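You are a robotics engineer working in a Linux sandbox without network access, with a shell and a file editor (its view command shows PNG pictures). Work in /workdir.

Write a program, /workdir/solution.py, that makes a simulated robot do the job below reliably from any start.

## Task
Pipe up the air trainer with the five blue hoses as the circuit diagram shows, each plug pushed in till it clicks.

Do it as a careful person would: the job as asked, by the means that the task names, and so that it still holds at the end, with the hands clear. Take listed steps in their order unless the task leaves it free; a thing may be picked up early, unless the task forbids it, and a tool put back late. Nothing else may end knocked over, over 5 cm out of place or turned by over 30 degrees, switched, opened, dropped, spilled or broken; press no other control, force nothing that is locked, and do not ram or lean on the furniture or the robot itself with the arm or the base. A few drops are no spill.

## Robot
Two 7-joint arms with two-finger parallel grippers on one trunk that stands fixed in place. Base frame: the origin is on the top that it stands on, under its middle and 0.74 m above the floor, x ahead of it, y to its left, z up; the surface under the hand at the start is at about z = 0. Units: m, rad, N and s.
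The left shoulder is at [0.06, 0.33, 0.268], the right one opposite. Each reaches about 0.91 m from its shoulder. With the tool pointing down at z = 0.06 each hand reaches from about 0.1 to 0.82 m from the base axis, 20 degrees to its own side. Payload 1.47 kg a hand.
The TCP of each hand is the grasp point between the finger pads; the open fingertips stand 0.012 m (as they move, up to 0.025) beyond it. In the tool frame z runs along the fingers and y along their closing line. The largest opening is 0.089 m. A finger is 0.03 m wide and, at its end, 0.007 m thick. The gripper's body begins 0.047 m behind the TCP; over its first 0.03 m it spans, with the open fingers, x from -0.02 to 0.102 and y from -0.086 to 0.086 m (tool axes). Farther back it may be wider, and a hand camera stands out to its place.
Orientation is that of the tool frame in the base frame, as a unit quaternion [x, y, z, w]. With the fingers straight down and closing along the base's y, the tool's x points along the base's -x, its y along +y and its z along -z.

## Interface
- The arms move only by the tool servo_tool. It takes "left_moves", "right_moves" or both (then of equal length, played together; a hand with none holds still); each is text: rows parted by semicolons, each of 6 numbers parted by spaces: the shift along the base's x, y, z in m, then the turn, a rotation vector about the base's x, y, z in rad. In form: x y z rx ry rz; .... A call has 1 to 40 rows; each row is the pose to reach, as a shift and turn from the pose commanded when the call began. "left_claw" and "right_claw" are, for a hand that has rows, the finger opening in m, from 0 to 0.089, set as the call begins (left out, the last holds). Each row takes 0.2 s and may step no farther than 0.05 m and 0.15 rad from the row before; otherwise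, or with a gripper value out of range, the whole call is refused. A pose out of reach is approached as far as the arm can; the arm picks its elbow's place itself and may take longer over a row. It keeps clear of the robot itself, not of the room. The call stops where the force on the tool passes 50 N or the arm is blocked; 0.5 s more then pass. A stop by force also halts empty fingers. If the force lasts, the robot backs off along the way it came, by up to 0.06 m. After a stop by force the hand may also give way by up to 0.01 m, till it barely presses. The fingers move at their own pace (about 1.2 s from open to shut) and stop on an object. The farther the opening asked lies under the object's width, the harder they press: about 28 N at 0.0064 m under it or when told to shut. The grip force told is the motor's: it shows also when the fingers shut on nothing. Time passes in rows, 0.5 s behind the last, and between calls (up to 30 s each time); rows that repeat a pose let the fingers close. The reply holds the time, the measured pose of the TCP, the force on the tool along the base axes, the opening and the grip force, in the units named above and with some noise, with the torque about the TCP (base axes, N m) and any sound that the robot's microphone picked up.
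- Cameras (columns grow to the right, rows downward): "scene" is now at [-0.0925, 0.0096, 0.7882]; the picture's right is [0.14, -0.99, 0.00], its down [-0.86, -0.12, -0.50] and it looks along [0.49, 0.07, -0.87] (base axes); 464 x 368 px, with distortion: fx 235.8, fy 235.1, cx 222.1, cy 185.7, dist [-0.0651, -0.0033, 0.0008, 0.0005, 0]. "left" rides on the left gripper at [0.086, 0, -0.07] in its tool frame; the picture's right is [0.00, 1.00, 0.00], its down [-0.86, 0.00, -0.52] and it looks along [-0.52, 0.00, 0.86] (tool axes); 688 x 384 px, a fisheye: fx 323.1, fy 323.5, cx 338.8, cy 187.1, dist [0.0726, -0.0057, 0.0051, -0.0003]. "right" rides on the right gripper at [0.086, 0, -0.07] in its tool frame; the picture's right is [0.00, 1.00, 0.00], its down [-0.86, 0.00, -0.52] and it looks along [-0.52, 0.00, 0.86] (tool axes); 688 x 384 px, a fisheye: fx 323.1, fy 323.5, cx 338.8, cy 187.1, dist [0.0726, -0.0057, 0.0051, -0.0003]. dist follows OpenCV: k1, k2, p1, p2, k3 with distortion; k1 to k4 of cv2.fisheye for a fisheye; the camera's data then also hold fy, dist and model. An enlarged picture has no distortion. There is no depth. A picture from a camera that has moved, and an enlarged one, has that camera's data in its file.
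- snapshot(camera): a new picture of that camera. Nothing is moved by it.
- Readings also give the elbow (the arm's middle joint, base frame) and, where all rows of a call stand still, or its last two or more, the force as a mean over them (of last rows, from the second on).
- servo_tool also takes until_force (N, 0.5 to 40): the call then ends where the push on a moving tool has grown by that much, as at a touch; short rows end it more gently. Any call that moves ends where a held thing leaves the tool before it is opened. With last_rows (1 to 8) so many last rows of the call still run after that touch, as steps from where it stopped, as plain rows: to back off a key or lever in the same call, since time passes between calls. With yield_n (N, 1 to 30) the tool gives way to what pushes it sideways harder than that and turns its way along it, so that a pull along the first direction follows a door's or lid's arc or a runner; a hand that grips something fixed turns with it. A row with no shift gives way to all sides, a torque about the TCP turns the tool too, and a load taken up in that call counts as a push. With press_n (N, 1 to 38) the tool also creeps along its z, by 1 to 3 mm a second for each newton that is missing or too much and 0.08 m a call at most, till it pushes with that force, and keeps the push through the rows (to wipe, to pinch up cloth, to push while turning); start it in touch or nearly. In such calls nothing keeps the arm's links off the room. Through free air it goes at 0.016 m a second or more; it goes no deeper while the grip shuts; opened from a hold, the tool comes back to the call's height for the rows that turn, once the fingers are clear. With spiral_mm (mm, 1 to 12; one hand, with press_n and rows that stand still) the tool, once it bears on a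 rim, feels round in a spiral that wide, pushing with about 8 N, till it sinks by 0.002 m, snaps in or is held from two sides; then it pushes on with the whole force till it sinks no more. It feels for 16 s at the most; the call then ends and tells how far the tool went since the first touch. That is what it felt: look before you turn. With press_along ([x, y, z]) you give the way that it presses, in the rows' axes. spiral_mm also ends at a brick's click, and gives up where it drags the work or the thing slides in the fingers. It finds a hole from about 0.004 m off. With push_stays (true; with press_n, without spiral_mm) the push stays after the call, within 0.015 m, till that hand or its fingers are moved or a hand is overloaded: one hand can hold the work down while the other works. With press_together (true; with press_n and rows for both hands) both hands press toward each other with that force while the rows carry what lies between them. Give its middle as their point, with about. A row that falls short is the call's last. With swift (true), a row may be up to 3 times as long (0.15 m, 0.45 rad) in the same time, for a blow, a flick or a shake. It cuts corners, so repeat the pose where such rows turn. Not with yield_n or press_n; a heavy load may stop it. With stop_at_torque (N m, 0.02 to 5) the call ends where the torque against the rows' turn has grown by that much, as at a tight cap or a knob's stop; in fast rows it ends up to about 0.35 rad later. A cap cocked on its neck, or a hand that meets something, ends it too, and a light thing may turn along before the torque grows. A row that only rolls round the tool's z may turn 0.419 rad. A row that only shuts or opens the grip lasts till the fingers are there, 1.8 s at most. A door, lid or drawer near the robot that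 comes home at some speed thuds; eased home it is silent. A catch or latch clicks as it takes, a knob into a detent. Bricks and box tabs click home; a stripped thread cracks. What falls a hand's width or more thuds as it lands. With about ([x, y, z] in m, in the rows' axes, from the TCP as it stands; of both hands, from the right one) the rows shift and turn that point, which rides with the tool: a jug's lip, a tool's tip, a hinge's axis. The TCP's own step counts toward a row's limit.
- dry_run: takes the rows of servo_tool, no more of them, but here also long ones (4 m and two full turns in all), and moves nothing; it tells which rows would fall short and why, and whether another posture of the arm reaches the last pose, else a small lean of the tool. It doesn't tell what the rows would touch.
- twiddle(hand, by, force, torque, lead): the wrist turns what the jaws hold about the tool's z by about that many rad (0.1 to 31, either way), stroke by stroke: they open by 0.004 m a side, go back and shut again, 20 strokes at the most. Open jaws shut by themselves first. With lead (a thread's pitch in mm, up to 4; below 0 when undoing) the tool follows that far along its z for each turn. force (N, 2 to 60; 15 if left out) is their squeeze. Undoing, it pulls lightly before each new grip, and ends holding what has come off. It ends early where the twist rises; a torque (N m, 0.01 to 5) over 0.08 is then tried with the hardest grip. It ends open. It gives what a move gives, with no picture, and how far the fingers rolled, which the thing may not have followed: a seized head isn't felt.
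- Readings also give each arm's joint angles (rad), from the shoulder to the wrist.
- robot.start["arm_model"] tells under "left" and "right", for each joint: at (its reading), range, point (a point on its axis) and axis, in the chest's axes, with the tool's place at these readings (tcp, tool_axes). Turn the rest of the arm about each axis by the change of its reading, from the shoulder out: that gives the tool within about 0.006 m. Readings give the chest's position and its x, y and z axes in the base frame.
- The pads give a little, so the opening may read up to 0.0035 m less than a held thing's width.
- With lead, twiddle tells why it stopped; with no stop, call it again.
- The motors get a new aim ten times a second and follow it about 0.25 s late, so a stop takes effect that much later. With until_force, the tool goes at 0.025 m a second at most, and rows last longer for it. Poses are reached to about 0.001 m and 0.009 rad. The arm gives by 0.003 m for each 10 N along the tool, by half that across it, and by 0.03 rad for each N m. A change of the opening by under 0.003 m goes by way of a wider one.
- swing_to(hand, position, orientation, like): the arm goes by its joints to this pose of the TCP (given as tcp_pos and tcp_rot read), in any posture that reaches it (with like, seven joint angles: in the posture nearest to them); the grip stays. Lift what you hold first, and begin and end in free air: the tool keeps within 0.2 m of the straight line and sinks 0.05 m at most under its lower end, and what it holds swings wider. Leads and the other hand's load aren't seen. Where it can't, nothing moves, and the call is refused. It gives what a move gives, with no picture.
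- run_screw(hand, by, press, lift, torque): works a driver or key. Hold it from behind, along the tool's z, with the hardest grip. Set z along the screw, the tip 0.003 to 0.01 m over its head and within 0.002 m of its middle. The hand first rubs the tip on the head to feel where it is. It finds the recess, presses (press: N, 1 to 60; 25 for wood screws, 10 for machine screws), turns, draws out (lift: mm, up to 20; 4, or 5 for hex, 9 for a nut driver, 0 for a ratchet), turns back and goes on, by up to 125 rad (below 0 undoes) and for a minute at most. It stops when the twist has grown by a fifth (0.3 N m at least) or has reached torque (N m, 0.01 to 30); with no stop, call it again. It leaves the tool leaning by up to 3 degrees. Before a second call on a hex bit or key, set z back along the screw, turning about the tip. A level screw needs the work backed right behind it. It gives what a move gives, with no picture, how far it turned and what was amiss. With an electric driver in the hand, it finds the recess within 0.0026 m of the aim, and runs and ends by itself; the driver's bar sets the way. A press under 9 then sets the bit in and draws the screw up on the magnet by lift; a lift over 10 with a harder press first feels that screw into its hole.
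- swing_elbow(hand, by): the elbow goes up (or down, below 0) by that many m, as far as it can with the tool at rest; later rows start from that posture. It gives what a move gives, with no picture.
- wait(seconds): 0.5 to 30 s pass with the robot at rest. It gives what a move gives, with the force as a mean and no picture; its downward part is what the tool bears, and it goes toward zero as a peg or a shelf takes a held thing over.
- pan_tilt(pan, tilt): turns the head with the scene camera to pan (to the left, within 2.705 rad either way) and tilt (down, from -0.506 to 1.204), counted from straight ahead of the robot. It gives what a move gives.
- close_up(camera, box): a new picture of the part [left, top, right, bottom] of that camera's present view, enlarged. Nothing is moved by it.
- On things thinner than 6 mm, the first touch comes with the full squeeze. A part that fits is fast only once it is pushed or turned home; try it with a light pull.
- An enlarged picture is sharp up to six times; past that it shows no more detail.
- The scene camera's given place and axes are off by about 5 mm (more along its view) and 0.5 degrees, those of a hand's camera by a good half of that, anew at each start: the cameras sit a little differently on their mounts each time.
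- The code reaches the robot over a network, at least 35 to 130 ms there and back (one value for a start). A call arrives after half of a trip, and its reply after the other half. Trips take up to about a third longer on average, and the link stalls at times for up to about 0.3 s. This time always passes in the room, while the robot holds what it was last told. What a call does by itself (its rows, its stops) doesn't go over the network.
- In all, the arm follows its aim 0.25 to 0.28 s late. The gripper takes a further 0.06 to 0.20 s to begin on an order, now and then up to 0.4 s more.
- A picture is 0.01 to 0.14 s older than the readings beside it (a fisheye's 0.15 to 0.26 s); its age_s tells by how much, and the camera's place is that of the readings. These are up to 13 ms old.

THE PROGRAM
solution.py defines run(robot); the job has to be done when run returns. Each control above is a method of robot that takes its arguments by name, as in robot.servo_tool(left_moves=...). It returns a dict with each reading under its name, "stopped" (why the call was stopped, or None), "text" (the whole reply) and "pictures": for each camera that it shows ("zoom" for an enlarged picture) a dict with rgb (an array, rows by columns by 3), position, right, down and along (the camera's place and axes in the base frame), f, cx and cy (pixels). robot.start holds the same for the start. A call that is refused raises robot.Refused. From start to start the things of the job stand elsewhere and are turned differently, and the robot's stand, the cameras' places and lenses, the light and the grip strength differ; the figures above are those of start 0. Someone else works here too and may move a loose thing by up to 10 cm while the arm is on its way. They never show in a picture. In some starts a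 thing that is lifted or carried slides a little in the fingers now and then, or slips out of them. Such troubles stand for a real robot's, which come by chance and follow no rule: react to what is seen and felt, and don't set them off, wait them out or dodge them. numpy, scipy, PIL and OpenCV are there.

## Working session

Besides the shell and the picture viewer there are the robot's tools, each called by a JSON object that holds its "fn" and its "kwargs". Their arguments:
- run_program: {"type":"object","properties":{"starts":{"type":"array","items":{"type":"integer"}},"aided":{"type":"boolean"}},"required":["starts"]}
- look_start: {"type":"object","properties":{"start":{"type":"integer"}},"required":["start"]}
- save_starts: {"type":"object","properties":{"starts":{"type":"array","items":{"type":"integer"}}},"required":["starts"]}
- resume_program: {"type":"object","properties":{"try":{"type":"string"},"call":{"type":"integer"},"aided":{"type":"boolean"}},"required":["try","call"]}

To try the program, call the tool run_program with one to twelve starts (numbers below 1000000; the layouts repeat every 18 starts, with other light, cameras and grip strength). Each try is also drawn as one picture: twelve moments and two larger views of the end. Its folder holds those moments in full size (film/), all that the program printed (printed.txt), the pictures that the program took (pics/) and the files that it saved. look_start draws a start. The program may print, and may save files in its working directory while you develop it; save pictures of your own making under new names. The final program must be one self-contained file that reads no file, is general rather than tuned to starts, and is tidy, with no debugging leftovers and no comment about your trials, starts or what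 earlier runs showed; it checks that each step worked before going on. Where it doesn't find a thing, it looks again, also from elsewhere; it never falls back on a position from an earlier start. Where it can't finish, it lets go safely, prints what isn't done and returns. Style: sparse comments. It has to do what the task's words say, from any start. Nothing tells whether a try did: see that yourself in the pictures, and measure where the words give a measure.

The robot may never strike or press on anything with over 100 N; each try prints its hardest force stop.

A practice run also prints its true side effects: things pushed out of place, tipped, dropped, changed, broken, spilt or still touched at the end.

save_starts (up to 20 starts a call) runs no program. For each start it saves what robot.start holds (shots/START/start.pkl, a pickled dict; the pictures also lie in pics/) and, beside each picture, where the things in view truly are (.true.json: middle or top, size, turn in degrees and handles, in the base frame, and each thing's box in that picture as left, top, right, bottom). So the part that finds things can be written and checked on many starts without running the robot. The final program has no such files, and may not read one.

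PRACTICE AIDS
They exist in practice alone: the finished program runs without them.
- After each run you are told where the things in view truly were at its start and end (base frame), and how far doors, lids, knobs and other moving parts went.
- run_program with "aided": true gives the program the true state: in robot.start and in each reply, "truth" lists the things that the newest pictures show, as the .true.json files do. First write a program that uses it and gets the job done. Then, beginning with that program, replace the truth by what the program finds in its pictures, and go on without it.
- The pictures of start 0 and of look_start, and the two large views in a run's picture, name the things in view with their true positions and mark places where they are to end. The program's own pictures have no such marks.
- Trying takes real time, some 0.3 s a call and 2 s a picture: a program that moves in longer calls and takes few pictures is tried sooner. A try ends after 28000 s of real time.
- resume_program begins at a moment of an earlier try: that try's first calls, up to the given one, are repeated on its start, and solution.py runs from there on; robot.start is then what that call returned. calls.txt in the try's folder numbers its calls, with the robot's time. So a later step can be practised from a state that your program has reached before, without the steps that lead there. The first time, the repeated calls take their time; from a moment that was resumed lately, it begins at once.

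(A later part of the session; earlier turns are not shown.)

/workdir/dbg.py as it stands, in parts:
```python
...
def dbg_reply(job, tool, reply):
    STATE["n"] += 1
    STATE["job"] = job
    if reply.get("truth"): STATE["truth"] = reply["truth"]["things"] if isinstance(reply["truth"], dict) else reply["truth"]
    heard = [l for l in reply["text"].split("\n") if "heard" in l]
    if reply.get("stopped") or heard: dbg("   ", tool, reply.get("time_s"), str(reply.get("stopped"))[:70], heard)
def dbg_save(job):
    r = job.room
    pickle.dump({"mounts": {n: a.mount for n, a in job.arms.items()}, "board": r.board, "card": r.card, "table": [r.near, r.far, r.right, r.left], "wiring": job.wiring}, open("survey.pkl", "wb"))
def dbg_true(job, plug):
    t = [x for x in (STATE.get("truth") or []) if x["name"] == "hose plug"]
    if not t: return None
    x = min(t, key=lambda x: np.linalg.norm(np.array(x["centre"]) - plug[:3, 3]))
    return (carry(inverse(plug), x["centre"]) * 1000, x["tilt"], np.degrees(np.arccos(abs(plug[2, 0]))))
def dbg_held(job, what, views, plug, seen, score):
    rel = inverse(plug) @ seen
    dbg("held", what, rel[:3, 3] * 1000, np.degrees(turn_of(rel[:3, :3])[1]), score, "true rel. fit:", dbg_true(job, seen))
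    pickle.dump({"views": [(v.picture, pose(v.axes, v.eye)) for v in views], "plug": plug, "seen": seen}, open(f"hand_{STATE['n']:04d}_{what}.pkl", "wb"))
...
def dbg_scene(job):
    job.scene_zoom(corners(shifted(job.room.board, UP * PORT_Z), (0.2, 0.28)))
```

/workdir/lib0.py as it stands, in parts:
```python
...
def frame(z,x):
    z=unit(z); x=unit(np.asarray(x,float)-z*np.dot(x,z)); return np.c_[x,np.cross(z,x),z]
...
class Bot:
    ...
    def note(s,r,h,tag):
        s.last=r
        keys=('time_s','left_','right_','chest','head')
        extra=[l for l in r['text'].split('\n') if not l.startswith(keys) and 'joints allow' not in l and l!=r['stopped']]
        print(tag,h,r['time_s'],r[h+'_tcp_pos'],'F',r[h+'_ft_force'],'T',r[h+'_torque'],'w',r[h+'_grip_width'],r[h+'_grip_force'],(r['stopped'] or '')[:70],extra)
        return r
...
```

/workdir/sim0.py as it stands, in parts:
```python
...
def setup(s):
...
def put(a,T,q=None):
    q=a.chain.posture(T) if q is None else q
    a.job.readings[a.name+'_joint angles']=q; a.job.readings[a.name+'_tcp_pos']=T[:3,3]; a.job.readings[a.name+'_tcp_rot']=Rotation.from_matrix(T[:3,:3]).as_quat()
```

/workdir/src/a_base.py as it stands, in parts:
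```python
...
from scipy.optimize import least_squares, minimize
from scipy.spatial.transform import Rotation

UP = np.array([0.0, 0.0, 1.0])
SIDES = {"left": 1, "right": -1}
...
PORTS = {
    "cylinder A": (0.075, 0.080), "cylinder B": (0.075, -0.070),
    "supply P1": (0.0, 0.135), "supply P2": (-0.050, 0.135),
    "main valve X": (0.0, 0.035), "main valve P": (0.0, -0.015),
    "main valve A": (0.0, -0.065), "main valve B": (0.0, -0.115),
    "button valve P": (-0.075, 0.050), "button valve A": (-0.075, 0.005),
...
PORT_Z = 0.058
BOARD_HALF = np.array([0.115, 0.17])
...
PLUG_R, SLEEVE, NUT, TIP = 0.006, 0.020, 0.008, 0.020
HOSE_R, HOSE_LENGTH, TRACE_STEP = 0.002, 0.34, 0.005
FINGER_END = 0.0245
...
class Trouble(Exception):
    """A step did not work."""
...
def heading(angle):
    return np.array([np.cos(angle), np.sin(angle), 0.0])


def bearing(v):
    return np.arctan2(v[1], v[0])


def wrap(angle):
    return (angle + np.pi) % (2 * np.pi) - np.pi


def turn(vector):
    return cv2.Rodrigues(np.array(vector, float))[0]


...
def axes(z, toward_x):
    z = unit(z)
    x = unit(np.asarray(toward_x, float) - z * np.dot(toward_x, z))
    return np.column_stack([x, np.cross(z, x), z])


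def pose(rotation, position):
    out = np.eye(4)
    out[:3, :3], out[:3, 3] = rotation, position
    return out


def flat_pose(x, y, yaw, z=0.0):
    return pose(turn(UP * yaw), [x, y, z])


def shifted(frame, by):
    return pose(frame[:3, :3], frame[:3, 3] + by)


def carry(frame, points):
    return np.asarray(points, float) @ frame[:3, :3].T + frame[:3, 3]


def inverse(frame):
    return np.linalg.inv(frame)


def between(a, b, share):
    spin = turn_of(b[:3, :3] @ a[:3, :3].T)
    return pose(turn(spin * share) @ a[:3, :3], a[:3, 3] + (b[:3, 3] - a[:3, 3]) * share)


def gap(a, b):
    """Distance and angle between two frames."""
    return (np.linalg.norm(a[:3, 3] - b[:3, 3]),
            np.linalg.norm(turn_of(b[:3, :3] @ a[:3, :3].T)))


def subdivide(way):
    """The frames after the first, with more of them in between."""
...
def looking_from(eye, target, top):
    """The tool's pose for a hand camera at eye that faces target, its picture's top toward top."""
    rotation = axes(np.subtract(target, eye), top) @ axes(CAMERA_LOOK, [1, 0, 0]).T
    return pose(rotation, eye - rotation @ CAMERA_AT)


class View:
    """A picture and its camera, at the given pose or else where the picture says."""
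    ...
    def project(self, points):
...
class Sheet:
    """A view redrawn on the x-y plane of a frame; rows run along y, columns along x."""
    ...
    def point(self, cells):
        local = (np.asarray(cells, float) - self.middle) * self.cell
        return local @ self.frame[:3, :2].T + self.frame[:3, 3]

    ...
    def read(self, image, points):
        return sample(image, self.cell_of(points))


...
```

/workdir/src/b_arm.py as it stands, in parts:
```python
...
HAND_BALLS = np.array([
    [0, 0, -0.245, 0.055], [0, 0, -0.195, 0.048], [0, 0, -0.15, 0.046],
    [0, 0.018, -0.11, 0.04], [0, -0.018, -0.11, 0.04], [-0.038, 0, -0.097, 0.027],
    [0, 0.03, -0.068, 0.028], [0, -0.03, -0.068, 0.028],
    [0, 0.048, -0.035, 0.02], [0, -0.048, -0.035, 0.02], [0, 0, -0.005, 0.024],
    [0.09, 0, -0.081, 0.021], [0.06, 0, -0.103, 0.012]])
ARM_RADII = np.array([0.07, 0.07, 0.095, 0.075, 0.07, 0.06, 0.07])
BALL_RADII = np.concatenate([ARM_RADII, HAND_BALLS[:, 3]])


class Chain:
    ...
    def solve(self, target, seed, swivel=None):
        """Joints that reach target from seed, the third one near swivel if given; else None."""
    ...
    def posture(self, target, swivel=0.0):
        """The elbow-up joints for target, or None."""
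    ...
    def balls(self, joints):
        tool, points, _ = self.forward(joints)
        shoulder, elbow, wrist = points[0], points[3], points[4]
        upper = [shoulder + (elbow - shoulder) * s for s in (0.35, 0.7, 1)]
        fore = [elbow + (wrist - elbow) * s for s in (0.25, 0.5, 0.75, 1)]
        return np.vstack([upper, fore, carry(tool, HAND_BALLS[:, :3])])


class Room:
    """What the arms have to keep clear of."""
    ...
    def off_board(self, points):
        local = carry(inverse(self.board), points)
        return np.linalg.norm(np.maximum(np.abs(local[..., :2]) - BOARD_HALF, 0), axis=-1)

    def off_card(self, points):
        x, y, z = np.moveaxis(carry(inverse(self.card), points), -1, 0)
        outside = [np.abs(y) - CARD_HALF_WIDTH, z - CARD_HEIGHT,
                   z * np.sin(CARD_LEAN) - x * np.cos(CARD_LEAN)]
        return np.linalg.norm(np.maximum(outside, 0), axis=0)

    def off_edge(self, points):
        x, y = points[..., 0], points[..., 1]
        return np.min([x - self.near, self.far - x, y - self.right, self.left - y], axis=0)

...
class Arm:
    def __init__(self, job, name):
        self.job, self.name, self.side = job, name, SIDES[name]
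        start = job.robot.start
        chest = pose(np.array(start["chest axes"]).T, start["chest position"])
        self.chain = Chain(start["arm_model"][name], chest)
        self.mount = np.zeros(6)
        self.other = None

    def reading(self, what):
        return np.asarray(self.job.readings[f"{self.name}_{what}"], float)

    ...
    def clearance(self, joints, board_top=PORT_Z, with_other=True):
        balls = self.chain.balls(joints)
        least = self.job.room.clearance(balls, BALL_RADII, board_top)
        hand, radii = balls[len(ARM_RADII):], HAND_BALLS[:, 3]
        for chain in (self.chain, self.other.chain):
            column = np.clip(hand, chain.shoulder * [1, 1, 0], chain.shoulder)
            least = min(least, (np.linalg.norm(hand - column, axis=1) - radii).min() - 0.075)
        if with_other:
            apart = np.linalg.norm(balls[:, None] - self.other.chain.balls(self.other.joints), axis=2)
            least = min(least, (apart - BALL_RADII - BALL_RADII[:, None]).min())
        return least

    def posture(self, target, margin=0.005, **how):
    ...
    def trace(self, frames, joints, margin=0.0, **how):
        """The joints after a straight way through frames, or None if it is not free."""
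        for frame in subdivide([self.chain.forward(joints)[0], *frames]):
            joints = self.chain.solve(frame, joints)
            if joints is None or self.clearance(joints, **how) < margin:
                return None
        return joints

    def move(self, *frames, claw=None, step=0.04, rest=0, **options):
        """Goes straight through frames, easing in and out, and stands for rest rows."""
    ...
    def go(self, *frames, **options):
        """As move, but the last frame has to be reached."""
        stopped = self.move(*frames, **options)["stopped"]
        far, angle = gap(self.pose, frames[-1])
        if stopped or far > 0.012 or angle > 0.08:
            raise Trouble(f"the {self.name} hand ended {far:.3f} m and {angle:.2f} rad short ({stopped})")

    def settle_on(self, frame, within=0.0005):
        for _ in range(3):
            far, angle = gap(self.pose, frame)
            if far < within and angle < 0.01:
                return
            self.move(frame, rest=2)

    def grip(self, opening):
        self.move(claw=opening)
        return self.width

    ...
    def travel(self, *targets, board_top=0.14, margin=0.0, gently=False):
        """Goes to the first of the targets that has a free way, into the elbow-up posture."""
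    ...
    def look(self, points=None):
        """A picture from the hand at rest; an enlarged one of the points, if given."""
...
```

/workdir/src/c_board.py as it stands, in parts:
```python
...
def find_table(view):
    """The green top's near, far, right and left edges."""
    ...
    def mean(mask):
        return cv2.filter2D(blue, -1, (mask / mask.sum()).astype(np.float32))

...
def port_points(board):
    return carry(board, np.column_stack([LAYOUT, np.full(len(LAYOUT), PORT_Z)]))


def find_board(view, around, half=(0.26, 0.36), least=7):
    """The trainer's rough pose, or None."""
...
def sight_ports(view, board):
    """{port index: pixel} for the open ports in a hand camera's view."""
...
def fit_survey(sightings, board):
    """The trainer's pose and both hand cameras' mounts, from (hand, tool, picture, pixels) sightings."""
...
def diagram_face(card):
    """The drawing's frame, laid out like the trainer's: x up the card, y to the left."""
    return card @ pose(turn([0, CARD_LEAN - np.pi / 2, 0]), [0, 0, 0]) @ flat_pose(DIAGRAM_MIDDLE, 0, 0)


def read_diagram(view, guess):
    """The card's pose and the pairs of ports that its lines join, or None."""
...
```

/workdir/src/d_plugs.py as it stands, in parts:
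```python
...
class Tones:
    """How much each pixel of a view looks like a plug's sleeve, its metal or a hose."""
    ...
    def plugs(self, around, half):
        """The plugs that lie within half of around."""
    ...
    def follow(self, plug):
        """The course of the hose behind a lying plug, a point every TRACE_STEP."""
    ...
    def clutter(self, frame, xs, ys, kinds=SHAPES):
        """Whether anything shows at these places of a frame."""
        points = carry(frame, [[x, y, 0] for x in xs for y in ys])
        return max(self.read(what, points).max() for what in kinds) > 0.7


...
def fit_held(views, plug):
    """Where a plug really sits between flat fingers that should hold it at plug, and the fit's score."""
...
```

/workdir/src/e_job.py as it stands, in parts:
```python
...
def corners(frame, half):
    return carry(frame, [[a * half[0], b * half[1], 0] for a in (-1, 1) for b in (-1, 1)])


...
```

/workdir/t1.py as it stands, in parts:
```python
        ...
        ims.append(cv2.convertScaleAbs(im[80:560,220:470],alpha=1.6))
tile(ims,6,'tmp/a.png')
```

View /workdir/runs/017_start0/pics/147_zoom.png

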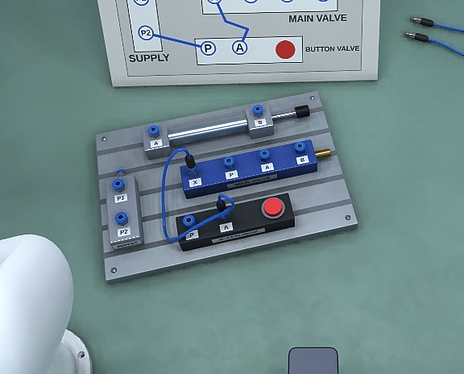

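```bash
cd /workdir && ls shots | tr '\n' ' '; cat > t3.py <<'E'
exec(open('sim0.py').read())
import matplotlib; matplotlib.use('Agg')
import matplotlib.pyplot as plt
fig,ax=plt.subplots(6,3,figsize=(15,17))
for s,a in zip(range(18),ax.ravel()):
    job,th=setup(s); m=job.room
    a.plot([m.left,m.left,m.right,m.right,m.left],[m.near,m.far,m.far,m.near,m.near],'g')
    if m.board is not None:
        c=corners(m.board,BOARD_HALF)[[0,1,3,2,0]]; a.plot(c[:,1],c[:,0],'k')
    a.plot([m.card[1,3]-.21,m.card[1,3]+.21],[m.card[0,3]]*2,'k')
    for arm in job.arms.values(): a.add_patch(plt.Circle(arm.chain.shoulder[[1,0]],0.06,color='gray'))
    for t in th:
        if t['name']=='air hose' and 'corners' in t:
            c=np.array(t['corners']); c=c[[0,1,2,3,0]]; a.plot(c[:,1],c[:,0],'b')
        if t['name']=='hose plug': a.plot(t['centre'][1],t['centre'][0],'r.')
    a.set_xlim(0.8,-0.8); a.set_ylim(-0.15,0.85); a.set_aspect('equal'); a.set_title(str(s),pad=1); a.grid(alpha=.3)
plt.tight_layout(); plt.savefig('tmp/a.png',dpi=80)
E
python3 t3.py
```

```text
0 1 10 11 12 13 14 15 16 17 2 3 4 5 6 7 8 9 Traceback (most recent call last):
  File "/workdir/t3.py", line 2, in <module>
    import matplotlib; matplotlib.use('Agg')
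    ^^^^^^^^^^^^^^^^^
ModuleNotFoundError: No module named 'matplotlib'
```

```bash
cd /workdir && cat > t3.py <<'E'
exec(open('sim0.py').read())
S=270
def P(p): return (int((0.8-p[1])*S),int((0.85-p[0])*S))
tiles=[]
for s in range(18):
    job,th=setup(s); m=job.room
    im=np.full((int(1.0*S),int(1.6*S),3),255,np.uint8)
    def poly(c,col): cv2.polylines(im,[np.array([P(p) for p in c])],True,col,1,cv2.LINE_AA)
    for g in np.arange(-0.8,0.9,0.2): poly([[g,-1],[g,1]],(230,230,230)); poly([[-1,g],[1,g]],(230,230,230))
    poly([[m.near,m.left],[m.far,m.left],[m.far,m.right],[m.near,m.right]],(0,150,0))
    if m.board is not None: poly(corners(m.board,BOARD_HALF)[[0,1,3,2]],(0,0,0))
    poly(carry(m.card,[[0,-.21,0],[0,.21,0]]),(0,0,0))
    for arm in job.arms.values(): cv2.circle(im,P(arm.chain.shoulder),int(.06*S),(128,128,128),-1)
    for t in th:
        if t['name']=='air hose' and 'corners' in t: poly(t['corners'],(255,0,0))
        if t['name']=='hose plug': cv2.circle(im,P(t['centre']),2,(0,0,255),-1)
    cv2.putText(im,str(s),(4,16),0,0.5,(0,0,0))
    tiles.append(im)
cv2.imwrite('tmp/a.png',np.vstack([np.hstack(tiles[i:i+3]) for i in range(0,18,3)]))
E
python3 t3.py
```

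```text
(no output)
```

View /workdir/tmp/a.png

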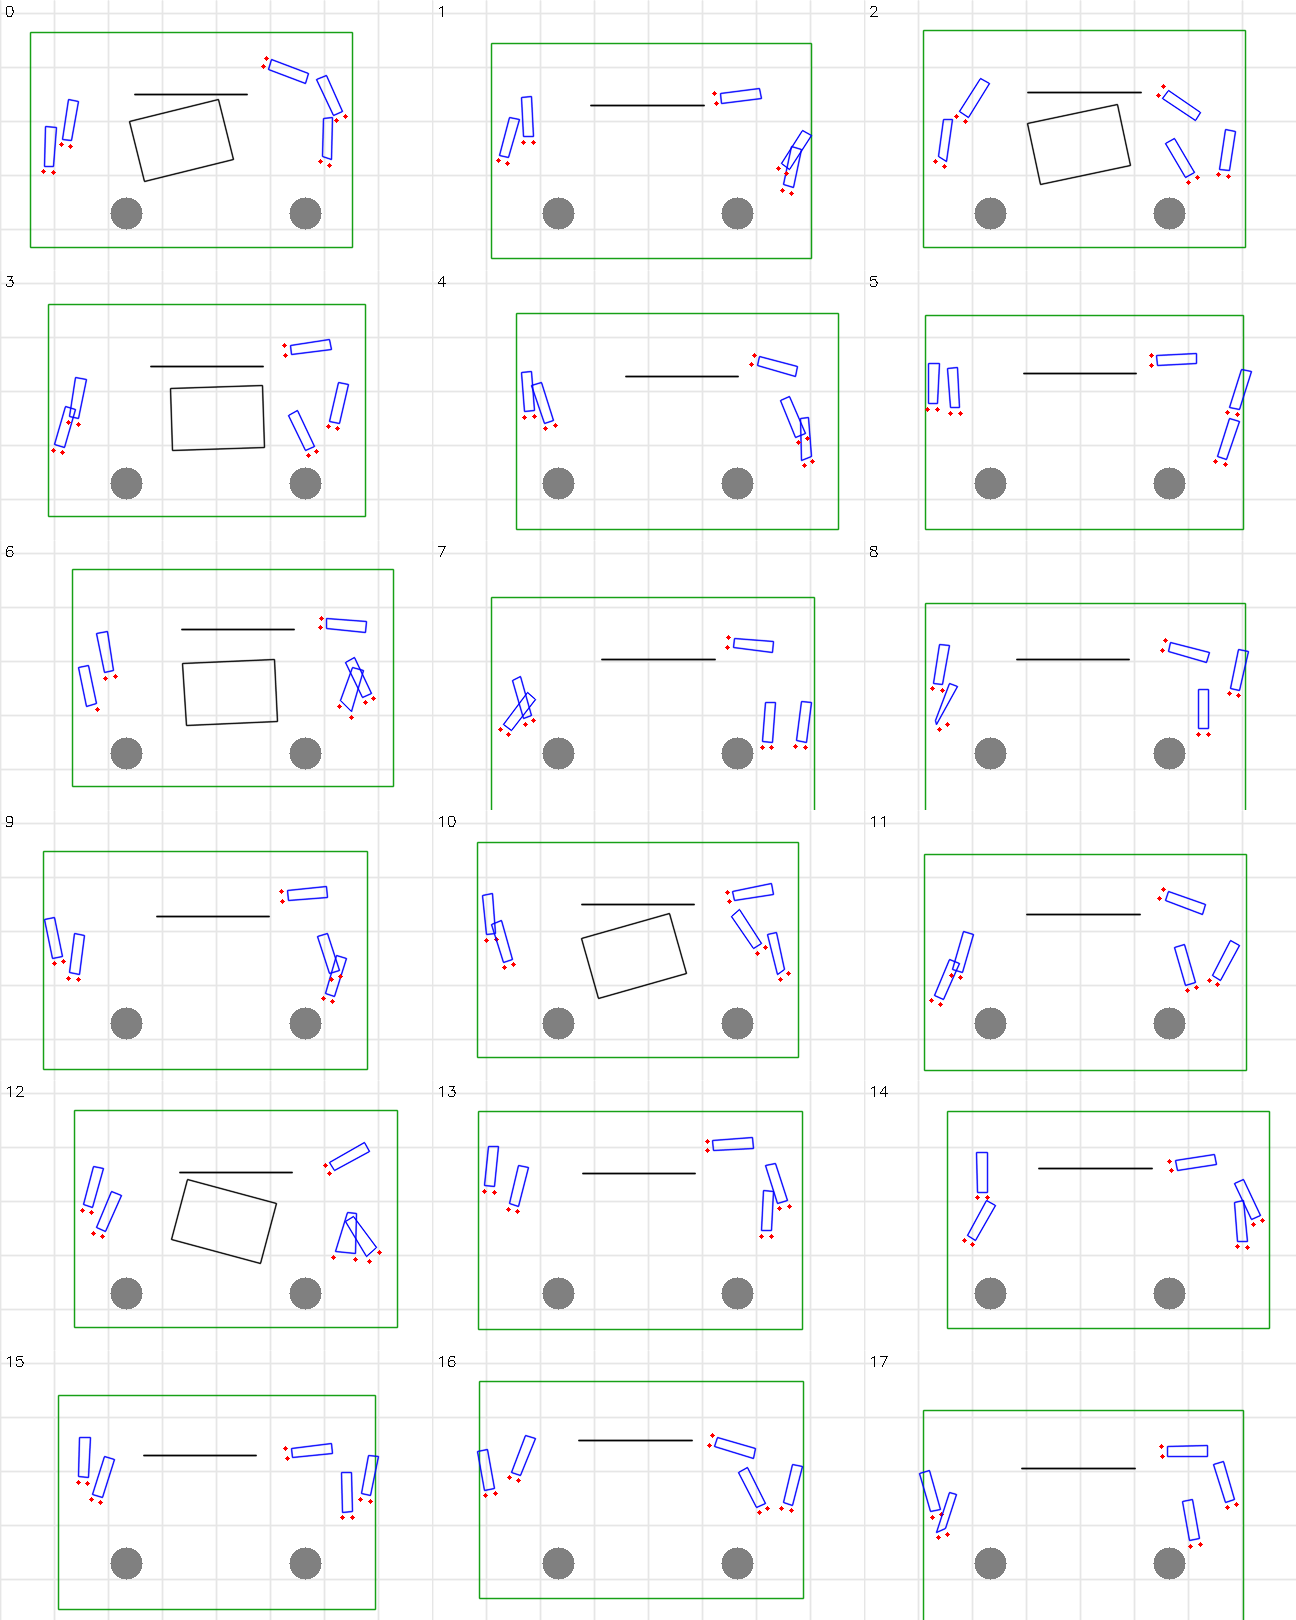

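```bash
cd /workdir && cp src/e_job.py tmp/e_job_v1.py && cat > src/e_job.py <<'E'
# ---------------------------------------------------------------- the job

# The plug in the tool's frame: across the fingers by its nut, or sticking out of them by its sleeve.
BY_NUT = pose(np.diag([1.0, -1, -1]), [-0.0155, 0, FINGER_END + 0.0006 - PLUG_R])
BY_SLEEVE = pose(turn([0, 0.35 - np.pi / 2, 0]) @ BY_NUT[:3, :3], [0.006, 0, FINGER_END]) @ flat_pose(0.0055, 0, 0)
SEATED_Z = PORT_Z + NUT
FLAT = np.array([1.0, 1.0, 0.0])
TRIES = 8


def tool_for(plug, grip):
    return plug @ inverse(grip)


def backed(tool, by):
    return shifted(tool, -by * tool[:3, 2])


def upright(point, z, camera_side):
    """The tool that holds a plug by its sleeve, tip down, over point."""
    return tool_for(pose(axes(heading(camera_side), -UP), [point[0], point[1], z]), BY_SLEEVE)


def pointing_down(point, z, camera_side):
    """The tool with its fingers' ends at height z over point."""
    return pose(axes(-UP, heading(camera_side)), [point[0], point[1], z + FINGER_END])


def corners(frame, half):
    return carry(frame, [[a * half[0], b * half[1], 0] for a in (-1, 1) for b in (-1, 1)])


def around(frame, size):
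    return frame[:3, 3] + size * np.vstack([np.eye(3), -np.eye(3)])


def fan(middle, step, count):
    return [middle + step * k for k in sorted(range(-count, count + 1), key=abs)]


class Loose:
    """A plug that lies on the table, with the course of its hose."""

    def __init__(self, tones, plug):
        self.tones, self.plug, self.course = tones, plug, tones.follow(plug)
        along, beside = np.arange(0.002, 0.032, 0.002), np.arange(0.0105, 0.022, 0.002)
        self.hemmed = (tones.clutter(plug, along, [*beside, *-beside])
                       or tones.clutter(plug, along, [-0.005, 0, 0.005], ["hose"]))

    def pinches(self, places):
        """(tool, place) for pinching the tube at these distances from the plug, the easy ways first."""
        options = []
        for place in places:
            i = int(place / TRACE_STEP)
            if i + 2 < len(self.course):
                for flip, lean in itertools.product((0, np.pi), (0, 0.3, -0.3)):
                    tube = flat_pose(*self.course[i, :2], bearing(self.course[i + 2] - self.course[i - 2]) + flip)
                    edge = 0.012 * np.sign(lean)
                    tool = (shifted(tube, UP * (0.0003 + 0.003 * abs(lean))) @ pose(turn([0, lean, 0]), [0, 0, 0])
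                            @ pose(np.diag([1.0, -1, -1]), [-edge, 0, FINGER_END]))
                    xs = np.linspace(-1, 1, 11) * (0.008 if lean else 0.015)
                    crowded = self.tones.clutter(tube, xs, [-0.014, -0.011, -0.008, 0.008, 0.011, 0.014])
                    options.append((2 * crowded + (lean != 0), tool, place))
        return [option[1:] for option in sorted(options, key=lambda option: option[0])]


class Job:
    def __init__(self, robot):
        self.robot, self.readings = robot, robot.start
        self.room = Room(find_table(View(robot.start["pictures"]["scene"])))
        self.arms = {name: Arm(self, name) for name in SIDES}
        self.arms["left"].other, self.arms["right"].other = self.arms["right"], self.arms["left"]
        self.wiring, self.ports, self.plugged = [], {}, set()
        self.strewn = {name: np.zeros((0, 3)) for name in SIDES}
        self.loose_end = None
        self.missed = []

    def call(self, tool, **arguments):
        try:
            reply = getattr(self.robot, tool)(**arguments)
        except self.robot.Refused as refusal:
            dbg("refused", tool, refusal)
            raise Trouble(f"{tool} was refused: {refusal}") from None
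        dbg_reply(self, tool, reply)
        if "left_tcp_pos" in reply:
            self.readings = reply
        return reply

    def home(self, arm):
        y = min(0.40, self.room.left - 0.15) if arm.side > 0 else -0.42
        return pose(axes(-UP, [0, -arm.side, 0]), [0.30, y, 0.40])

    def park(self, arm):
        if gap(arm.pose, self.home(arm))[0] > 0.01:
            arm.travel(self.home(arm))

    # -------- looking round

    def scene_zoom(self, points):
        wide = View(self.call("snapshot", camera="scene")["pictures"]["scene"])
        uv = wide.project(points)
        box = np.clip([uv.min(0), uv.max(0)], 0, wide.rgb.shape[1::-1]).astype(int)
        return View(self.call("close_up", camera="scene", box=box.ravel().tolist())["pictures"]["zoom"])

    def clear_view(self):
        for arm in self.arms.values():
            here = arm.pose
            arm.go(shifted(here, [min(0.38 - here[0, 3], 0), 0, 0.40 - here[2, 3]]), claw=0.0)
            self.park(arm)
        self.call("pan_tilt", pan=0.0, tilt=1.0)

    def survey(self):
        self.clear_view()
        self.room = Room(find_table(View(self.call("snapshot", camera="scene")["pictures"]["scene"])))
        room = self.room
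        middle = (room.left + room.right) / 2
        view = self.scene_zoom(corners(flat_pose(0.28, middle, 0, PORT_Z), (0.22, 0.26)))
        room.board = find_board(view, (0.28, middle))
        guess = flat_pose(room.far - 0.23, middle, 0)
        view = self.scene_zoom(corners(diagram_face(guess), (0.19, 0.3)))
        room.card, self.wiring = read_diagram(view, guess)
        self.calibrate()
        self.ports = dict(zip(PORTS, port_points(room.board)))

    def face(self, arm, spot, offset, top, margin=0.02):
        """Brings the hand's camera to spot + offset, so that spot shows clear of the fingers."""
        far = np.linalg.norm(offset)
        arm.travel(*[looking_from(spot + offset + heading(side) * aside, spot - heading(side) * 0.2 * far,
                                  heading(side)) for side in fan(top, 0.4, 5) for aside in (0, 0.06)], margin=margin)

    def calibrate(self):
        middle = self.room.board[:3, 3] + UP * PORT_Z
        sightings = []
        for arm in self.arms.values():
            out = bearing(middle - arm.chain.shoulder)
            for aside, height, swing in ((0.1, 0.27, 1.7), (0.0, 0.21, 0.0), (-0.1, 0.25, -1.5)):
                self.face(arm, middle, np.array([0, aside * arm.side, height]), out + swing * arm.side)
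                view = arm.look(corners(shifted(self.room.board, UP * PORT_Z), (0.1, 0.16)))
                sightings.append((arm.name, arm.pose, view.picture, sight_ports(view, self.room.board)))
            self.park(arm)
        self.room.board, mounts, miss = fit_survey([s for s in sightings if s[3]], self.room.board)
        dbg("survey", [len(s[3]) for s in sightings], self.room.board[:2, 3], bearing(self.room.board[:3, 0]), miss)
        for name, mount in mounts.items():
            self.arms[name].mount = mount

    def loose_in(self, tones, spot, half):
        room = self.room
        found = [Loose(tones, plug) for plug in tones.plugs(spot, half)
                 if room.off_board(plug[:3, 3]) > 0 and room.off_edge(plug[:3, 3]) > -0.03]
        return [loose for loose in found if len(loose.course) > 5]

    def scan(self, arm, x=0.28, inward=0.22):
        """The plugs that lie on the arm's side of the table; notes where hoses take up room there."""
        y = (self.room.left if arm.side > 0 else self.room.right) - arm.side * inward
        top = UP[[0, 2, 1]] * arm.side
        eye = np.array([x, y, 0.38])
        arm.travel(*[looking_from(eye + [dx, 0, 0], eye * FLAT + [dx, 0, 0], top) for dx in (0, 0.05, 0.1)])
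        tones = Tones(arm.look())
        found = self.loose_in(tones, (x + 0.05, y), (0.4, 0.28))
        sheet = Sheet(tones.view, flat_pose(x + 0.05, y, 0, HOSE_R), (0.4, 0.26), 0.003)
        blue = sheet.points[sheet.seen & (tones.read("hose", sheet.points) > 0.7)]
        blue = blue[(self.room.off_edge(blue) > 0) & (self.room.off_board(blue) > 0.02)]
        self.strewn[arm.name] = np.vstack([blue, *[carry(loose.plug, [[-0.01, 0, 0], [TIP, 0, 0]]) for loose in found]])
        dbg("scan", arm.name, len(blue), [(l.plug[:2, 3], round(np.degrees(bearing(l.plug[:3, 0]))), len(l.course), int(l.hemmed)) for l in found])
        return found

    def elbow_room(self, points):
        """How far points on the table lie from hoses, furniture and edges."""
        room = self.room
        hoses = cKDTree(np.vstack([[[9, 9, 9]], *self.strewn.values()])).query(points)[0]
        feet = [np.linalg.norm((points - foot) * FLAT, axis=-1) - 0.07
                for foot in ([-0.02, 0, 0], *[arm.chain.shoulder for arm in self.arms.values()])]
        return np.min([hoses, room.off_board(points), room.off_card(points), room.off_edge(points) - 0.03, *feet], axis=0)

    def forget(self, loose):
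        """Frees the room of a hose that is lifted."""
        own = cKDTree(np.vstack([loose.course, carry(loose.plug, [[0, 0, 0], [TIP, 0, 0]])]))
        self.strewn = {name: points[own.query(points)[0] > 0.012] for name, points in self.strewn.items()}

    # -------- handling

    def reaches(self, arm, tool, margin=0.008):
        """Whether the hand can come down onto tool along its fingers."""
        joints = arm.posture(backed(tool, 0.08), margin, with_other=False)
        return joints is not None and arm.trace([tool], joints, margin, with_other=False) is not None

    def pickable(self, arm, plug, margin=0.008):
        return self.reaches(arm, tool_for(plug, BY_NUT), margin)

    def untried(self, tool):
        return all(gap(tool, other)[0] > 0.008 or gap(tool, other)[1] > 0.2 for other in self.missed)

    def close_on(self, arm, tool, widths):
        """Comes down onto something that lies on the table and grips it."""
        arm.go(backed(tool, 0.015), rest=2)
        arm.move(tool, until_force=8, rest=1)
        width = arm.grip(0.0)
        dbg("picked", width, carry(inverse(tool), arm.pose[:3, 3]) * 1000)
        if not widths[0] < width < widths[1]:
            self.missed.append(tool)
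            arm.grip(0.024)
            raise Trouble(f"the {arm.name} fingers shut on {width * 1000:.0f} mm")

    def pick(self, arm, plug):
        hover = backed(tool_for(plug, BY_NUT), 0.08)
        arm.travel(hover)
        arm.move(hover, claw=0.024, rest=2)
        seen = self.loose_in(Tones(arm.look(around(plug, 0.07))), plug[:3, 3], (0.03, 0.03))
        seen = [loose for loose in seen if gap(loose.plug, plug)[0] < 0.012 and gap(loose.plug, plug)[1] < 0.4]
        if not seen:
            self.missed.append(tool_for(plug, BY_NUT))
            raise Trouble("the plug is no longer where it was seen")
        plug = seen[0].plug
        dbg("pick", arm.name, plug[:2, 3], np.degrees(bearing(plug[:3, 0])), seen[0].hemmed)
        self.close_on(arm, tool_for(plug, BY_NUT), (0.008, 0.0135))

    def pinch(self, arm, found, places):
        """Grips the tube of one of the hoses found; gives that one and the distance from its plug."""
        for loose in found:
            for tool, place in loose.pinches(places):
                if self.untried(tool) and self.reaches(arm, tool, 0.003):
                    dbg("pinch", arm.name, tool[:3, 3], tool[:3, 2], place)
                    arm.travel(backed(tool, 0.08))
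                    arm.move(backed(tool, 0.08), claw=0.016)
                    self.close_on(arm, tool, (0.0008, 0.0065))
                    self.forget(loose)
                    return loose, place
        raise Trouble("no hose lies within reach")

    def let_go(self, arm):
        arm.grip(0.024)
        arm.move(shifted(arm.pose, UP * 0.02), until_force=8)
        arm.move(backed(arm.pose, 0.08))
        arm.move(claw=0.0)

    def lay_out(self, arm, hang, across=False, height=0.004):
        """Trails a hose that hangs from the hand into a free lane, so that its plugs lie ready."""
        room, lanes = self.room, []
        for x, out, way in itertools.product(np.arange(0.2, 0.66, 0.03), np.arange(0.24, 0.52, 0.03),
                                             np.arange(0, 2 * np.pi, np.pi / 6)):
            start = np.array([x, room.board[1, 3] + arm.side * out, 0])
            wide = heading(way + np.pi / 2) * (0.04 if across else 0.01)
            lanes.append((way, [start + heading(way) * ahead + wide * side
                                for ahead in np.linspace(-0.02, hang * 0.8, 6) for side in (-1, 0, 1)]))
        free = self.elbow_room(np.array([lane for _, lane in lanes]))
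        score = np.minimum(free[:, :6].min(1), 0.07) + 0.5 * np.minimum(free.min(1), 0.04)
        for i in np.argsort(-score)[:400]:
            way, lane = lanes[i]
            if not all(self.pickable(arm, flat_pose(*spot[:2], way + np.pi, PLUG_R), 0.02) for spot in lane[0:6:2]):
                continue
            for side in (way + np.pi / 2, way - np.pi / 2) if across else (way,):
                start = lane[1] + heading(way) * 0.02
                top, touch = (pointing_down(start, hang + more, side) for more in (0.05, -0.03))
                end = pointing_down(start + heading(way) * hang * 0.85, height, side)
                path = [touch, shifted(between(touch, end, 0.6), UP * 0.02), end]
                joints = arm.posture(top, 0.015)
                if joints is not None and arm.trace(path, joints, 0.008) is not None:
                    dbg("lane", start, np.degrees(way), score[i])
                    arm.travel(top, gently=True)
                    arm.move(rest=5)
                    arm.go(*path, step=0.02)
                    return self.let_go(arm)
        raise Trouble("there is no room to lay the hose")

    def meeting(self, giver, spots, ways):
        """A plug's pose at which one hand can take it from the other."""
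        taker = giver.other
        for way in ways:
            for spot in spots:
                plug = pose(turn(UP * way) @ turn([0, 0.52, 0]), spot)
                taken, given = tool_for(plug, BY_SLEEVE), tool_for(plug, BY_NUT)
                wanted = ((giver, given), (giver, backed(given, 0.08)), (taker, taken), (taker, backed(taken, 0.07)))
                if all(arm.posture(tool, 0.02, with_other=False) is not None for arm, tool in wanted):
                    return plug
        raise Trouble("there is no room to pass the plug")

    def hand_over(self, giver, plug):
        taker = giver.other
        giver.travel(tool_for(plug, BY_NUT), gently=True)
        taker.travel(backed(tool_for(plug, BY_SLEEVE), 0.07))
        plug = giver.pose @ BY_NUT
        taker.move(backed(tool_for(plug, BY_SLEEVE), 0.07), claw=0.03, rest=2)
        views = [arm.look(around(plug, 0.035)) for arm in (giver, taker)]
        seen, score = fit_held(views, plug)
        dbg_held(self, "before", views, plug, seen, score)
        tool = tool_for(seen, BY_SLEEVE)
        taker.go(backed(tool, 0.03), rest=2)
        taker.go(tool, until_force=6, rest=1)
        width = taker.grip(0.0)
        dbg("taken", width, carry(inverse(tool), taker.pose[:3, 3]) * 1000)
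        if not 0.008 < width < 0.0135:
            taker.grip(0.03)
            raise Trouble("the second hand missed the plug")
        taker.leash, giver.leash = giver.leash, None
        giver.grip(0.03)
        giver.go(backed(giver.pose, 0.08))
        giver.move(claw=0.0)
        self.park(giver)

    def insert(self, arm, name, camera_side):
        port = self.ports[name]
        hover, home = (upright(port, z, camera_side) for z in (PORT_Z + TIP + 0.008, SEATED_Z - 0.006))
        arm.go(hover, rest=2)
        arm.settle_on(hover)
        dbg_held(self, "hover", [arm.look(around(arm.pose @ BY_SLEEVE, 0.045))], arm.pose @ BY_SLEEVE, arm.pose @ BY_SLEEVE, 0)
        heard = arm.move(home, until_force=14, step=0.004)["text"]
        dbg("pushed", name, (arm.pose @ BY_SLEEVE)[:3, 3] - port)
        if "snap" in heard:
            arm.move(shifted(arm.pose, -UP * 0.008), until_force=12, step=0.002)
        else:
            heard = arm.move(rest=3, press_n=22, spiral_mm=4, press_along=[0, 0, -1])["text"]
        dbg("insert", name, "snap" in heard, (arm.pose @ BY_SLEEVE)[:3, 3] - port, arm.reading("ft_force"))
        if "snap" not in heard:
            arm.move(shifted(arm.pose, UP * 0.03), until_force=8)
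            raise Trouble(f"the plug did not click into {name}")
        self.plugged.add(name)
        arm.leash = None
        arm.grip(0.024)
        arm.go(shifted(arm.pose, UP * 0.1), until_force=8)
        arm.go(shifted(arm.pose, UP * 0.06), claw=0.0)

    def landings(self, arm, names):
        """Ports, and ways in which a hose from there can trail off the board for the arm to pick up its end."""
        options = []
        for name, way in itertools.product(names, arm.side * np.arange(0.5, 2.6, 0.1)):
            strip = self.ports[name] * FLAT + heading(way) * np.array([[0.22], [0.26], [0.30]])
            options.append((min(self.elbow_room(strip).min(), 0.06) + 0.2 * min(self.room.off_board(strip[0]), 0.1),
                            name, way, strip))
        for score, name, way, strip in sorted(options, key=lambda option: -option[0]):
            if all(self.pickable(arm, flat_pose(*spot[:2], way, PLUG_R), 0.015) for spot in strip[:2]):
                dbg("landing", name, way, score)
                yield name, way

    def fetch(self, giver):
        """Picks up a plug of a hose on the giver's side; False if none lies there."""
        for _ in range(4):
            found = self.scan(giver) or self.scan(giver, 0.5, 0.3)
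            if not found:
                return False
            for loose in found:
                if not loose.hemmed and self.untried(tool_for(loose.plug, BY_NUT)) and self.pickable(giver, loose.plug):
                    self.pick(giver, loose.plug)
                    self.forget(loose)
                    return True
            _, place = self.pinch(giver, found, fan(HOSE_LENGTH / 2, 0.015, 7))
            hang = max(place, HOSE_LENGTH - place) + 0.015
            giver.go(backed(giver.pose, 0.08), step=0.02)
            giver.go(shifted(giver.pose, UP * (hang - 0.03)), step=0.03)
            self.lay_out(giver, hang, across=True)
        raise Trouble("no plug came to lie ready")

    def first_end(self, pair):
        middle = np.mean([PORTS[name][1] for name in pair])
        giver = self.arms["right" if middle > 0.015 else "left"]
        for giver in (giver, giver.other):
            taker = giver.other
            self.scan(taker)
            self.park(taker)
            if self.fetch(giver):
                break
        else:
            raise Trouble("no loose hose is in view")
        giver.go(shifted(giver.pose, UP * 0.38), step=0.03)
        for name, way in self.landings(taker, pair):
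            port = self.ports[name]
            path = [upright(port + heading(way) * out, z, way + np.pi)
                    for out, z in ((0.2, 0.42), (0.2, 0.27), (0.2, 0.23), (0.07, 0.15), (0, 0.13))]
            joints = taker.posture(path[0], 0.01, with_other=False)
            if joints is not None and taker.trace(path, joints, with_other=False) is not None:
                break
        else:
            raise Trouble("there is no room for the hose's loose end")
        y = self.room.board[1, 3] + giver.side * 0.27
        spots = [[x, y - giver.side * inward, z] for z in (0.5, 0.44) for inward in (0, 0.05, 0.1) for x in (0.33, 0.38)]
        self.hand_over(giver, self.meeting(giver, spots, fan(giver.side * 1.4, 0.3, 2)))
        taker.travel(shifted(path[0], UP * 0.08), shifted(path[0], UP * 0.04), path[0], gently=True)
        taker.go(*path[:2], rest=4)
        taker.go(*path[2:], step=0.02)
        self.loose_end = port * FLAT + heading(way) * 0.26
        self.insert(taker, name, way + np.pi)

    def second_end(self, first, name):
        anchor, port, spot = self.ports[first], self.ports[name], self.loose_end
        giver = self.arms["left" if spot[1] > self.room.board[1, 3] else "right"]
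        taker = giver.other
        self.park(taker)
        self.face(giver, spot, UP * 0.3, bearing(spot - anchor))
        found = [loose for loose in self.loose_in(Tones(giver.look()), spot, (0.2, 0.2))
                 if self.room.off_board(loose.course).min() == 0]
        if not found:
            raise Trouble("the hose's loose end is not in view")
        plug = min(found, key=lambda loose: np.linalg.norm(loose.plug[:3, 3] - spot)).plug
        dbg("loose end", len(found), np.linalg.norm((plug[:3, 3] - anchor)[:2]), wrap(bearing(plug[:3, 0]) - bearing(spot - anchor)))
        self.pick(giver, plug)
        way = bearing(plug[:3, 3] - anchor)
        giver.go(shifted(giver.pose, UP * 0.12 - heading(way) * 0.02), step=0.03)
        giver.leash = anchor + UP * 0.04
        spots = [anchor * FLAT + heading(way) * out + UP * 0.22 for out in (0.18, 0.14, 0.1)]
        self.hand_over(giver, self.meeting(giver, spots, fan(way, 0.3, 3)))
        for side in fan(bearing(self.room.board[:3, 0]), 0.3, 8):
            above, seated = (upright(port, z, side) for z in (0.19, SEATED_Z))
            joints = taker.posture(above, 0.015)
            if joints is not None and taker.trace([seated], joints, 0.005, board_top=0.04) is not None:
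                break
        else:
            raise Trouble(f"{name} is out of reach")
        taker.travel(above, gently=True)
        self.insert(taker, name, side)
        self.park(taker)

    def connect(self, pair):
        if not self.plugged & set(pair):
            self.first_end(pair)
        first, name = pair if pair[0] in self.plugged else pair[::-1]
        self.second_end(first, name)
        dbg_scene(self)


E
python3 - <<'E'
s=open('/workdir/src/a_base.py').read()
s=s.replace("from scipy.spatial.transform import Rotation","from scipy.spatial import cKDTree\nfrom scipy.spatial.transform import Rotation")
open('/workdir/src/a_base.py','w').write(s)
s=open('/workdir/src/b_arm.py').read()
s=s.replace("""        self.other = None

""","""        self.other = None
        self.leash = None

""")
s=s.replace("""        if with_other:
            apart""","""        if self.leash is not None:
            least = min(least, HOSE_LENGTH - 0.03 - np.linalg.norm(balls[FINGERS] - self.leash))
        if with_other:
            apart""")
s=s.replace("""BALL_RADII = np.concatenate([ARM_RADII, HAND_BALLS[:, 3]])
""","""BALL_RADII = np.concatenate([ARM_RADII, HAND_BALLS[:, 3]])
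FINGERS = len(ARM_RADII) + 10
""")
open('/workdir/src/b_arm.py','w').write(s)
E
cat > exp.py <<'E'
def run(robot):
    job=Job(robot)
    job.survey(); dbg_save(job)
    try:
        for key in ('main valve X','supply P2','cylinder A','cylinder B','supply P1'):
            job.connect([p for p in job.wiring if key in p][0])
    except Trouble as t:
        dbg("TROUBLE", t); print(t)
E
cat > t4.py <<'E'
exec(open('sim0.py').read())
def dbg(*a): print(*[np.round(x,3) if isinstance(x,(np.ndarray,float)) else x for x in a])
from PIL import Image
import os
def load(path):
    d=json.load(open(path+'.json')); d['rgb']=np.asarray(Image.open(path+'.png').convert('RGB')); return d
for s in (1,2,7,17):
    job,th=setup(s); d=f'runs/011_start{s}'
    sv=pickle.load(open(d+'/survey.pkl','rb')); job.room=Room(sv['table']); job.room.board=sv['board']; job.room.card=sv['card']
    job.ports=dict(zip(PORTS,port_points(job.room.board)))
    pics=sorted(p[:-4] for p in glob.glob(d+'/pics/*.png') if 'left' in p or 'right' in p)
    print(s,np.round(sv['table'],3),[os.path.basename(p) for p in pics[-5:]])
E
python3 t4.py
```

```text
1 [-0.106  0.694 -0.604  0.584] ['035_right', '041_left', '044_left', '050_right', '053_right']
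2 [-0.062  0.738 -0.612  0.584] ['035_right', '041_left', '044_left', '050_right', '053_right']
7 [-0.134  0.642 -0.616  0.58 ] ['036_right', '042_left', '045_left', '051_right', '054_right']
17 [-0.166  0.63  -0.604  0.584] ['035_right', '041_left', '044_left', '050_right', '053_right']
```

```bash
cd /workdir && cat > t4.py <<'E'
exec(open('sim0.py').read())
def dbg(*a): print('  ',*[np.round(x,3) if isinstance(x,(np.ndarray,float)) else x for x in a if not isinstance(x,list)])
from PIL import Image
import os
def load(path):
    d=json.load(open(path+'.json')); d['rgb']=np.asarray(Image.open(path+'.png').convert('RGB')); return d
def mv(self,*frames,claw=None,**o):
    if frames:
        q=self.joints
        for f in subdivide([self.pose,*frames]):
            q=self.chain.solve(f,q)
            if q is None: raise Trouble('unreachable')
        put(self,frames[-1],q)
    if claw is not None: self.job.readings[self.name+'_grip_width']=max(claw,0.004)
    return {'stopped':None,'text':''}
Arm.move=mv
Arm.swing=lambda self,t,q: put(self,t,q) or True
for s in (1,2,7,17):
    job,th=setup(s); d=f'runs/011_start{s}'
    sv=pickle.load(open(d+'/survey.pkl','rb')); job.room=Room(sv['table']); job.room.board=sv['board']; job.room.card=sv['card']
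    job.ports=dict(zip(PORTS,port_points(job.room.board)))
    pics=sorted(p[:-4] for p in glob.glob(d+'/pics/*.png') if 'left' in p or 'right' in p)
    P={'left':load(pics[-4]),'right':load(pics[-2])}
    Arm.look=lambda self,points=None: View(P[self.name])
    print('start',s)
    for arm in job.arms.values():
        found=job.scan(arm); keep=dict(job.strewn)
        for l in found:
            ok=job.pickable(arm,l.plug)
            print(arm.name,l.plug[:2,3].round(3),round(np.degrees(bearing(l.plug[:3,0]))),'hemmed' if l.hemmed else '','pickable' if ok else '')
            if not ok:
                t=time.time()
                try:
                    _,place=job.pinch(arm,[l],fan(HOSE_LENGTH/2,0.015,7)); hang=max(place,HOSE_LENGTH-place)+0.015
                    arm.go(backed(arm.pose,0.08)); arm.go(shifted(arm.pose,UP*(hang-0.03)))
                    job.lay_out(arm,hang,True)
                except Trouble as e: print('   TROUBLE',e)
                print('   t',round(time.time()-t,1)); job.strewn=dict(keep)
                put(arm,job.home(arm))
        put(arm,job.home(arm))
E
python3 t4.py
```

```text
start 1
   scan left 299
left [0.322 0.459] -177  pickable
left [0.324 0.423] -178  pickable
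left [0.245 0.518] 165  
   pinch left [0.441 0.478 0.025] [ 0.  0. -1.] 0.185
   picked 0.004 [0. 0. 0.]
   lane [0.5   0.341 0.   ] 60.0 0.09
   t 0.7
left [0.254 0.552] 166 hemmed 
   pinch left [0.417 0.507 0.025] [ 0.  0. -1.] 0.155
   picked 0.004 [ 0. -0.  0.]
   lane [0.38  0.281 0.   ] 30.0 0.082
   t 2.1
   scan right 406
right [ 0.207 -0.514] 147 hemmed 
   pinch right [ 0.364 -0.593  0.025] [ 0.  0. -1.] 0.17
   picked 0.004 [-0. -0.  0.]
   lane [ 0.35  -0.439  0.   ] 90.0 0.09
   t 1.3
right [ 0.466 -0.255] 95  pickable
right [ 0.502 -0.251] 96  
   pinch right [ 0.504 -0.425  0.025] [ 0.  0. -1.] 0.17
   picked 0.004 [0. 0. 0.]
   lane [ 0.35  -0.379  0.   ] 90.0 0.09
   t 0.7
right [ 0.147 -0.498] 163  
   pinch right [ 0.343 -0.544  0.025] [ 0.  0. -1.] 0.185
   picked 0.004 [-0.  0.  0.]
   lane [ 0.35  -0.439  0.   ] 90.0 0.09
   t 0.6
right [ 0.136 -0.532] 163  
   pinch right [ 0.229 -0.568  0.025] [ 0.  0. -1.] 0.08
   picked 0.004 [0. 0. 0.]
   lane [ 0.35  -0.439  0.   ] 90.0 0.09
   t 0.7
right [ 0.226 -0.485] 149  
   pinch right [ 0.368 -0.578  0.025] [ 0.  0. -1.] 0.155
   picked 0.004 [0. 0. 0.]
   lane [ 0.35  -0.439  0.   ] 90.0 0.09
   t 1.5
start 2
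   scan left 290
left [0.4   0.425] 146  pickable
left [0.419 0.456] 147 hemmed pickable
left [0.234 0.504] 151  pickable
left [0.252 0.536] 151  
   pinch left [0.413 0.496 0.025] [ 0.  0. -1.] 0.155
   picked 0.004 [0. 0. 0.]
   lane [0.35  0.305 0.   ] 120.0 0.09
   t 1.0
   scan right 324
right [ 0.198 -0.551] 172  pickable
right [ 0.193 -0.435] -149  
   pinch right [ 0.331 -0.359  0.025] [ 0.  0. -1.] 0.14
   picked 0.004 [0. 0. 0.]
   lane [ 0.32  -0.295  0.   ] 270.0 0.09
   t 0.5
right [ 0.203 -0.516] 172  
   pinch right [ 0.364 -0.574  0.025] [ 0.  0. -1.] 0.185
   picked 0.004 [-0.  0.  0.]
   lane [ 0.56  -0.475  0.   ] 60.0 0.086
   t 0.5
right [ 0.522 -0.314] 54  
   pinch right [ 0.421 -0.45   0.025] [ 0.  0. -1.] 0.155
   picked 0.004 [0. 0. 0.]
   lane [ 0.5   -0.445  0.   ] 30.0 0.09
   t 0.7
right [ 0.174 -0.405] -149  
   TROUBLE no hose lies within reach
   t 0.0
right [ 0.493 -0.294] 54  
   pinch right [ 0.44  -0.445  0.025] [ 0.  0. -1.] 0.2
   picked 0.004 [0. 0. 0.]
   lane [ 0.41  -0.415  0.   ] 330.0 0.09
   t 0.5
start 7
   scan left 296
left [0.164 0.457] -167  
   pinch left [0.33  0.5   0.025] [ 0.  0. -1.] 0.155
   picked 0.004 [-0.  0.  0.]
   lane [0.38  0.368 0.   ] 270.0 0.09
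   t 0.7
left [0.176 0.427] -166  
   pinch left [0.341 0.486 0.025] [ 0.  0. -1.] 0.17
   picked 0.004 [-0.  0.  0.]
   lane [0.47  0.398 0.   ] 150.0 0.09
   t 0.7
left [0.125 0.521] 145  
   pinch left [0.269 0.467 0.025] [ 0.  0. -1.] 0.215
   picked 0.004 [0. 0. 0.]
   lane [0.38  0.338 0.   ] 330.0 0.09
   t 0.5
left [0.148 0.55 ] 141  
   pinch left [0.268 0.469 0.025] [ 0.  0. -1.] 0.125
   picked 0.004 [-0.  0.  0.]
   lane [0.38  0.338 0.   ] 330.0 0.09
   t 0.5
   scan right 390
right [ 0.082 -0.421] 176  
   pinch right [ 0.255 -0.448  0.028] [ 0.014  0.295 -0.955] 0.17
   picked 0.004 [0. 0. 0.]
   lane [ 0.32  -0.352  0.   ] 240.0 0.09
   t 1.6
right [ 0.45  -0.293] 84  
   pinch right [ 0.43  -0.45   0.025] [ 0.  0. -1.] 0.14
   picked 0.004 [0. 0. 0.]
   lane [ 0.38  -0.472  0.   ] 90.0 0.09
   t 0.6
right [ 0.08  -0.458] 176  
   pinch right [ 0.255 -0.448  0.028] [ 0.021  0.295 -0.955] 0.17
   picked 0.004 [0. 0. 0.]
   lane [ 0.32  -0.352  0.   ] 240.0 0.09
   t 1.7
right [ 0.486 -0.297] 83  
   pinch right [ 0.451 -0.467  0.025] [ 0.  0. -1.] 0.17
   picked 0.004 [-0.  0.  0.]
   lane [ 0.41  -0.442  0.   ] 30.0 0.09
   t 0.6
right [ 0.086 -0.546] 174  
   pinch right [ 0.243 -0.56   0.025] [ 0.  0. -1.] 0.14
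   picked 0.004 [0. 0. 0.]
   lane [ 0.32  -0.292  0.   ] 270.0 0.072
   t 1.7
right [ 0.081 -0.582] 174  pickable
start 17
   scan left 272
left [0.157 0.522] -158  
   pinch left [0.301 0.452 0.025] [ 0.  0. -1.] 0.155
   picked 0.004 [0. 0. 0.]
   lane [0.44  0.346 0.   ] 60.0 0.09
   t 0.5
left [0.234 0.546] -165 hemmed 
   TROUBLE no hose lies within reach
   t 1.1
left [0.171 0.489] -157  
   pinch left [0.302 0.452 0.025] [ 0.  0. -1.] 0.185
   picked 0.004 [0. 0. 0.]
   lane [0.44  0.346 0.   ] 210.0 0.09
   t 1.2
left [0.244 0.511] -165 hemmed pickable
   scan right 454
right [ 0.279 -0.578] -162  pickable
right [ 0.459 -0.303] 89  
   pinch right [ 0.476 -0.478  0.025] [ 0.  0. -1.] 0.17
   picked 0.004 [0. 0. 0.]
   lane [ 0.41  -0.374  0.   ] 330.0 0.09
   t 0.5
right [ 0.268 -0.543] -162  pickable
right [ 0.126 -0.41 ] -169  
   pinch right [ 0.291 -0.42   0.025] [ 0.  0. -1.] 0.2
   picked 0.004 [ 0. -0.  0.]
   lane [ 0.32  -0.344  0.   ] 240.0 0.085
   t 1.8
right [ 0.133 -0.445] -169  
   pinch right [ 0.299 -0.41   0.025] [ 0.  0. -1.] 0.155
   picked 0.004 [0. 0. 0.]
   lane [ 0.32  -0.344  0.   ] 240.0 0.089
   t 1.7
right [ 0.496 -0.302] 90  
   pinch right [ 0.481 -0.478  0.025] [ 0.  0. -1.] 0.17
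   picked 0.004 [0. 0. 0.]
   lane [ 0.41  -0.374  0.   ] 330.0 0.086
   t 0.6
```

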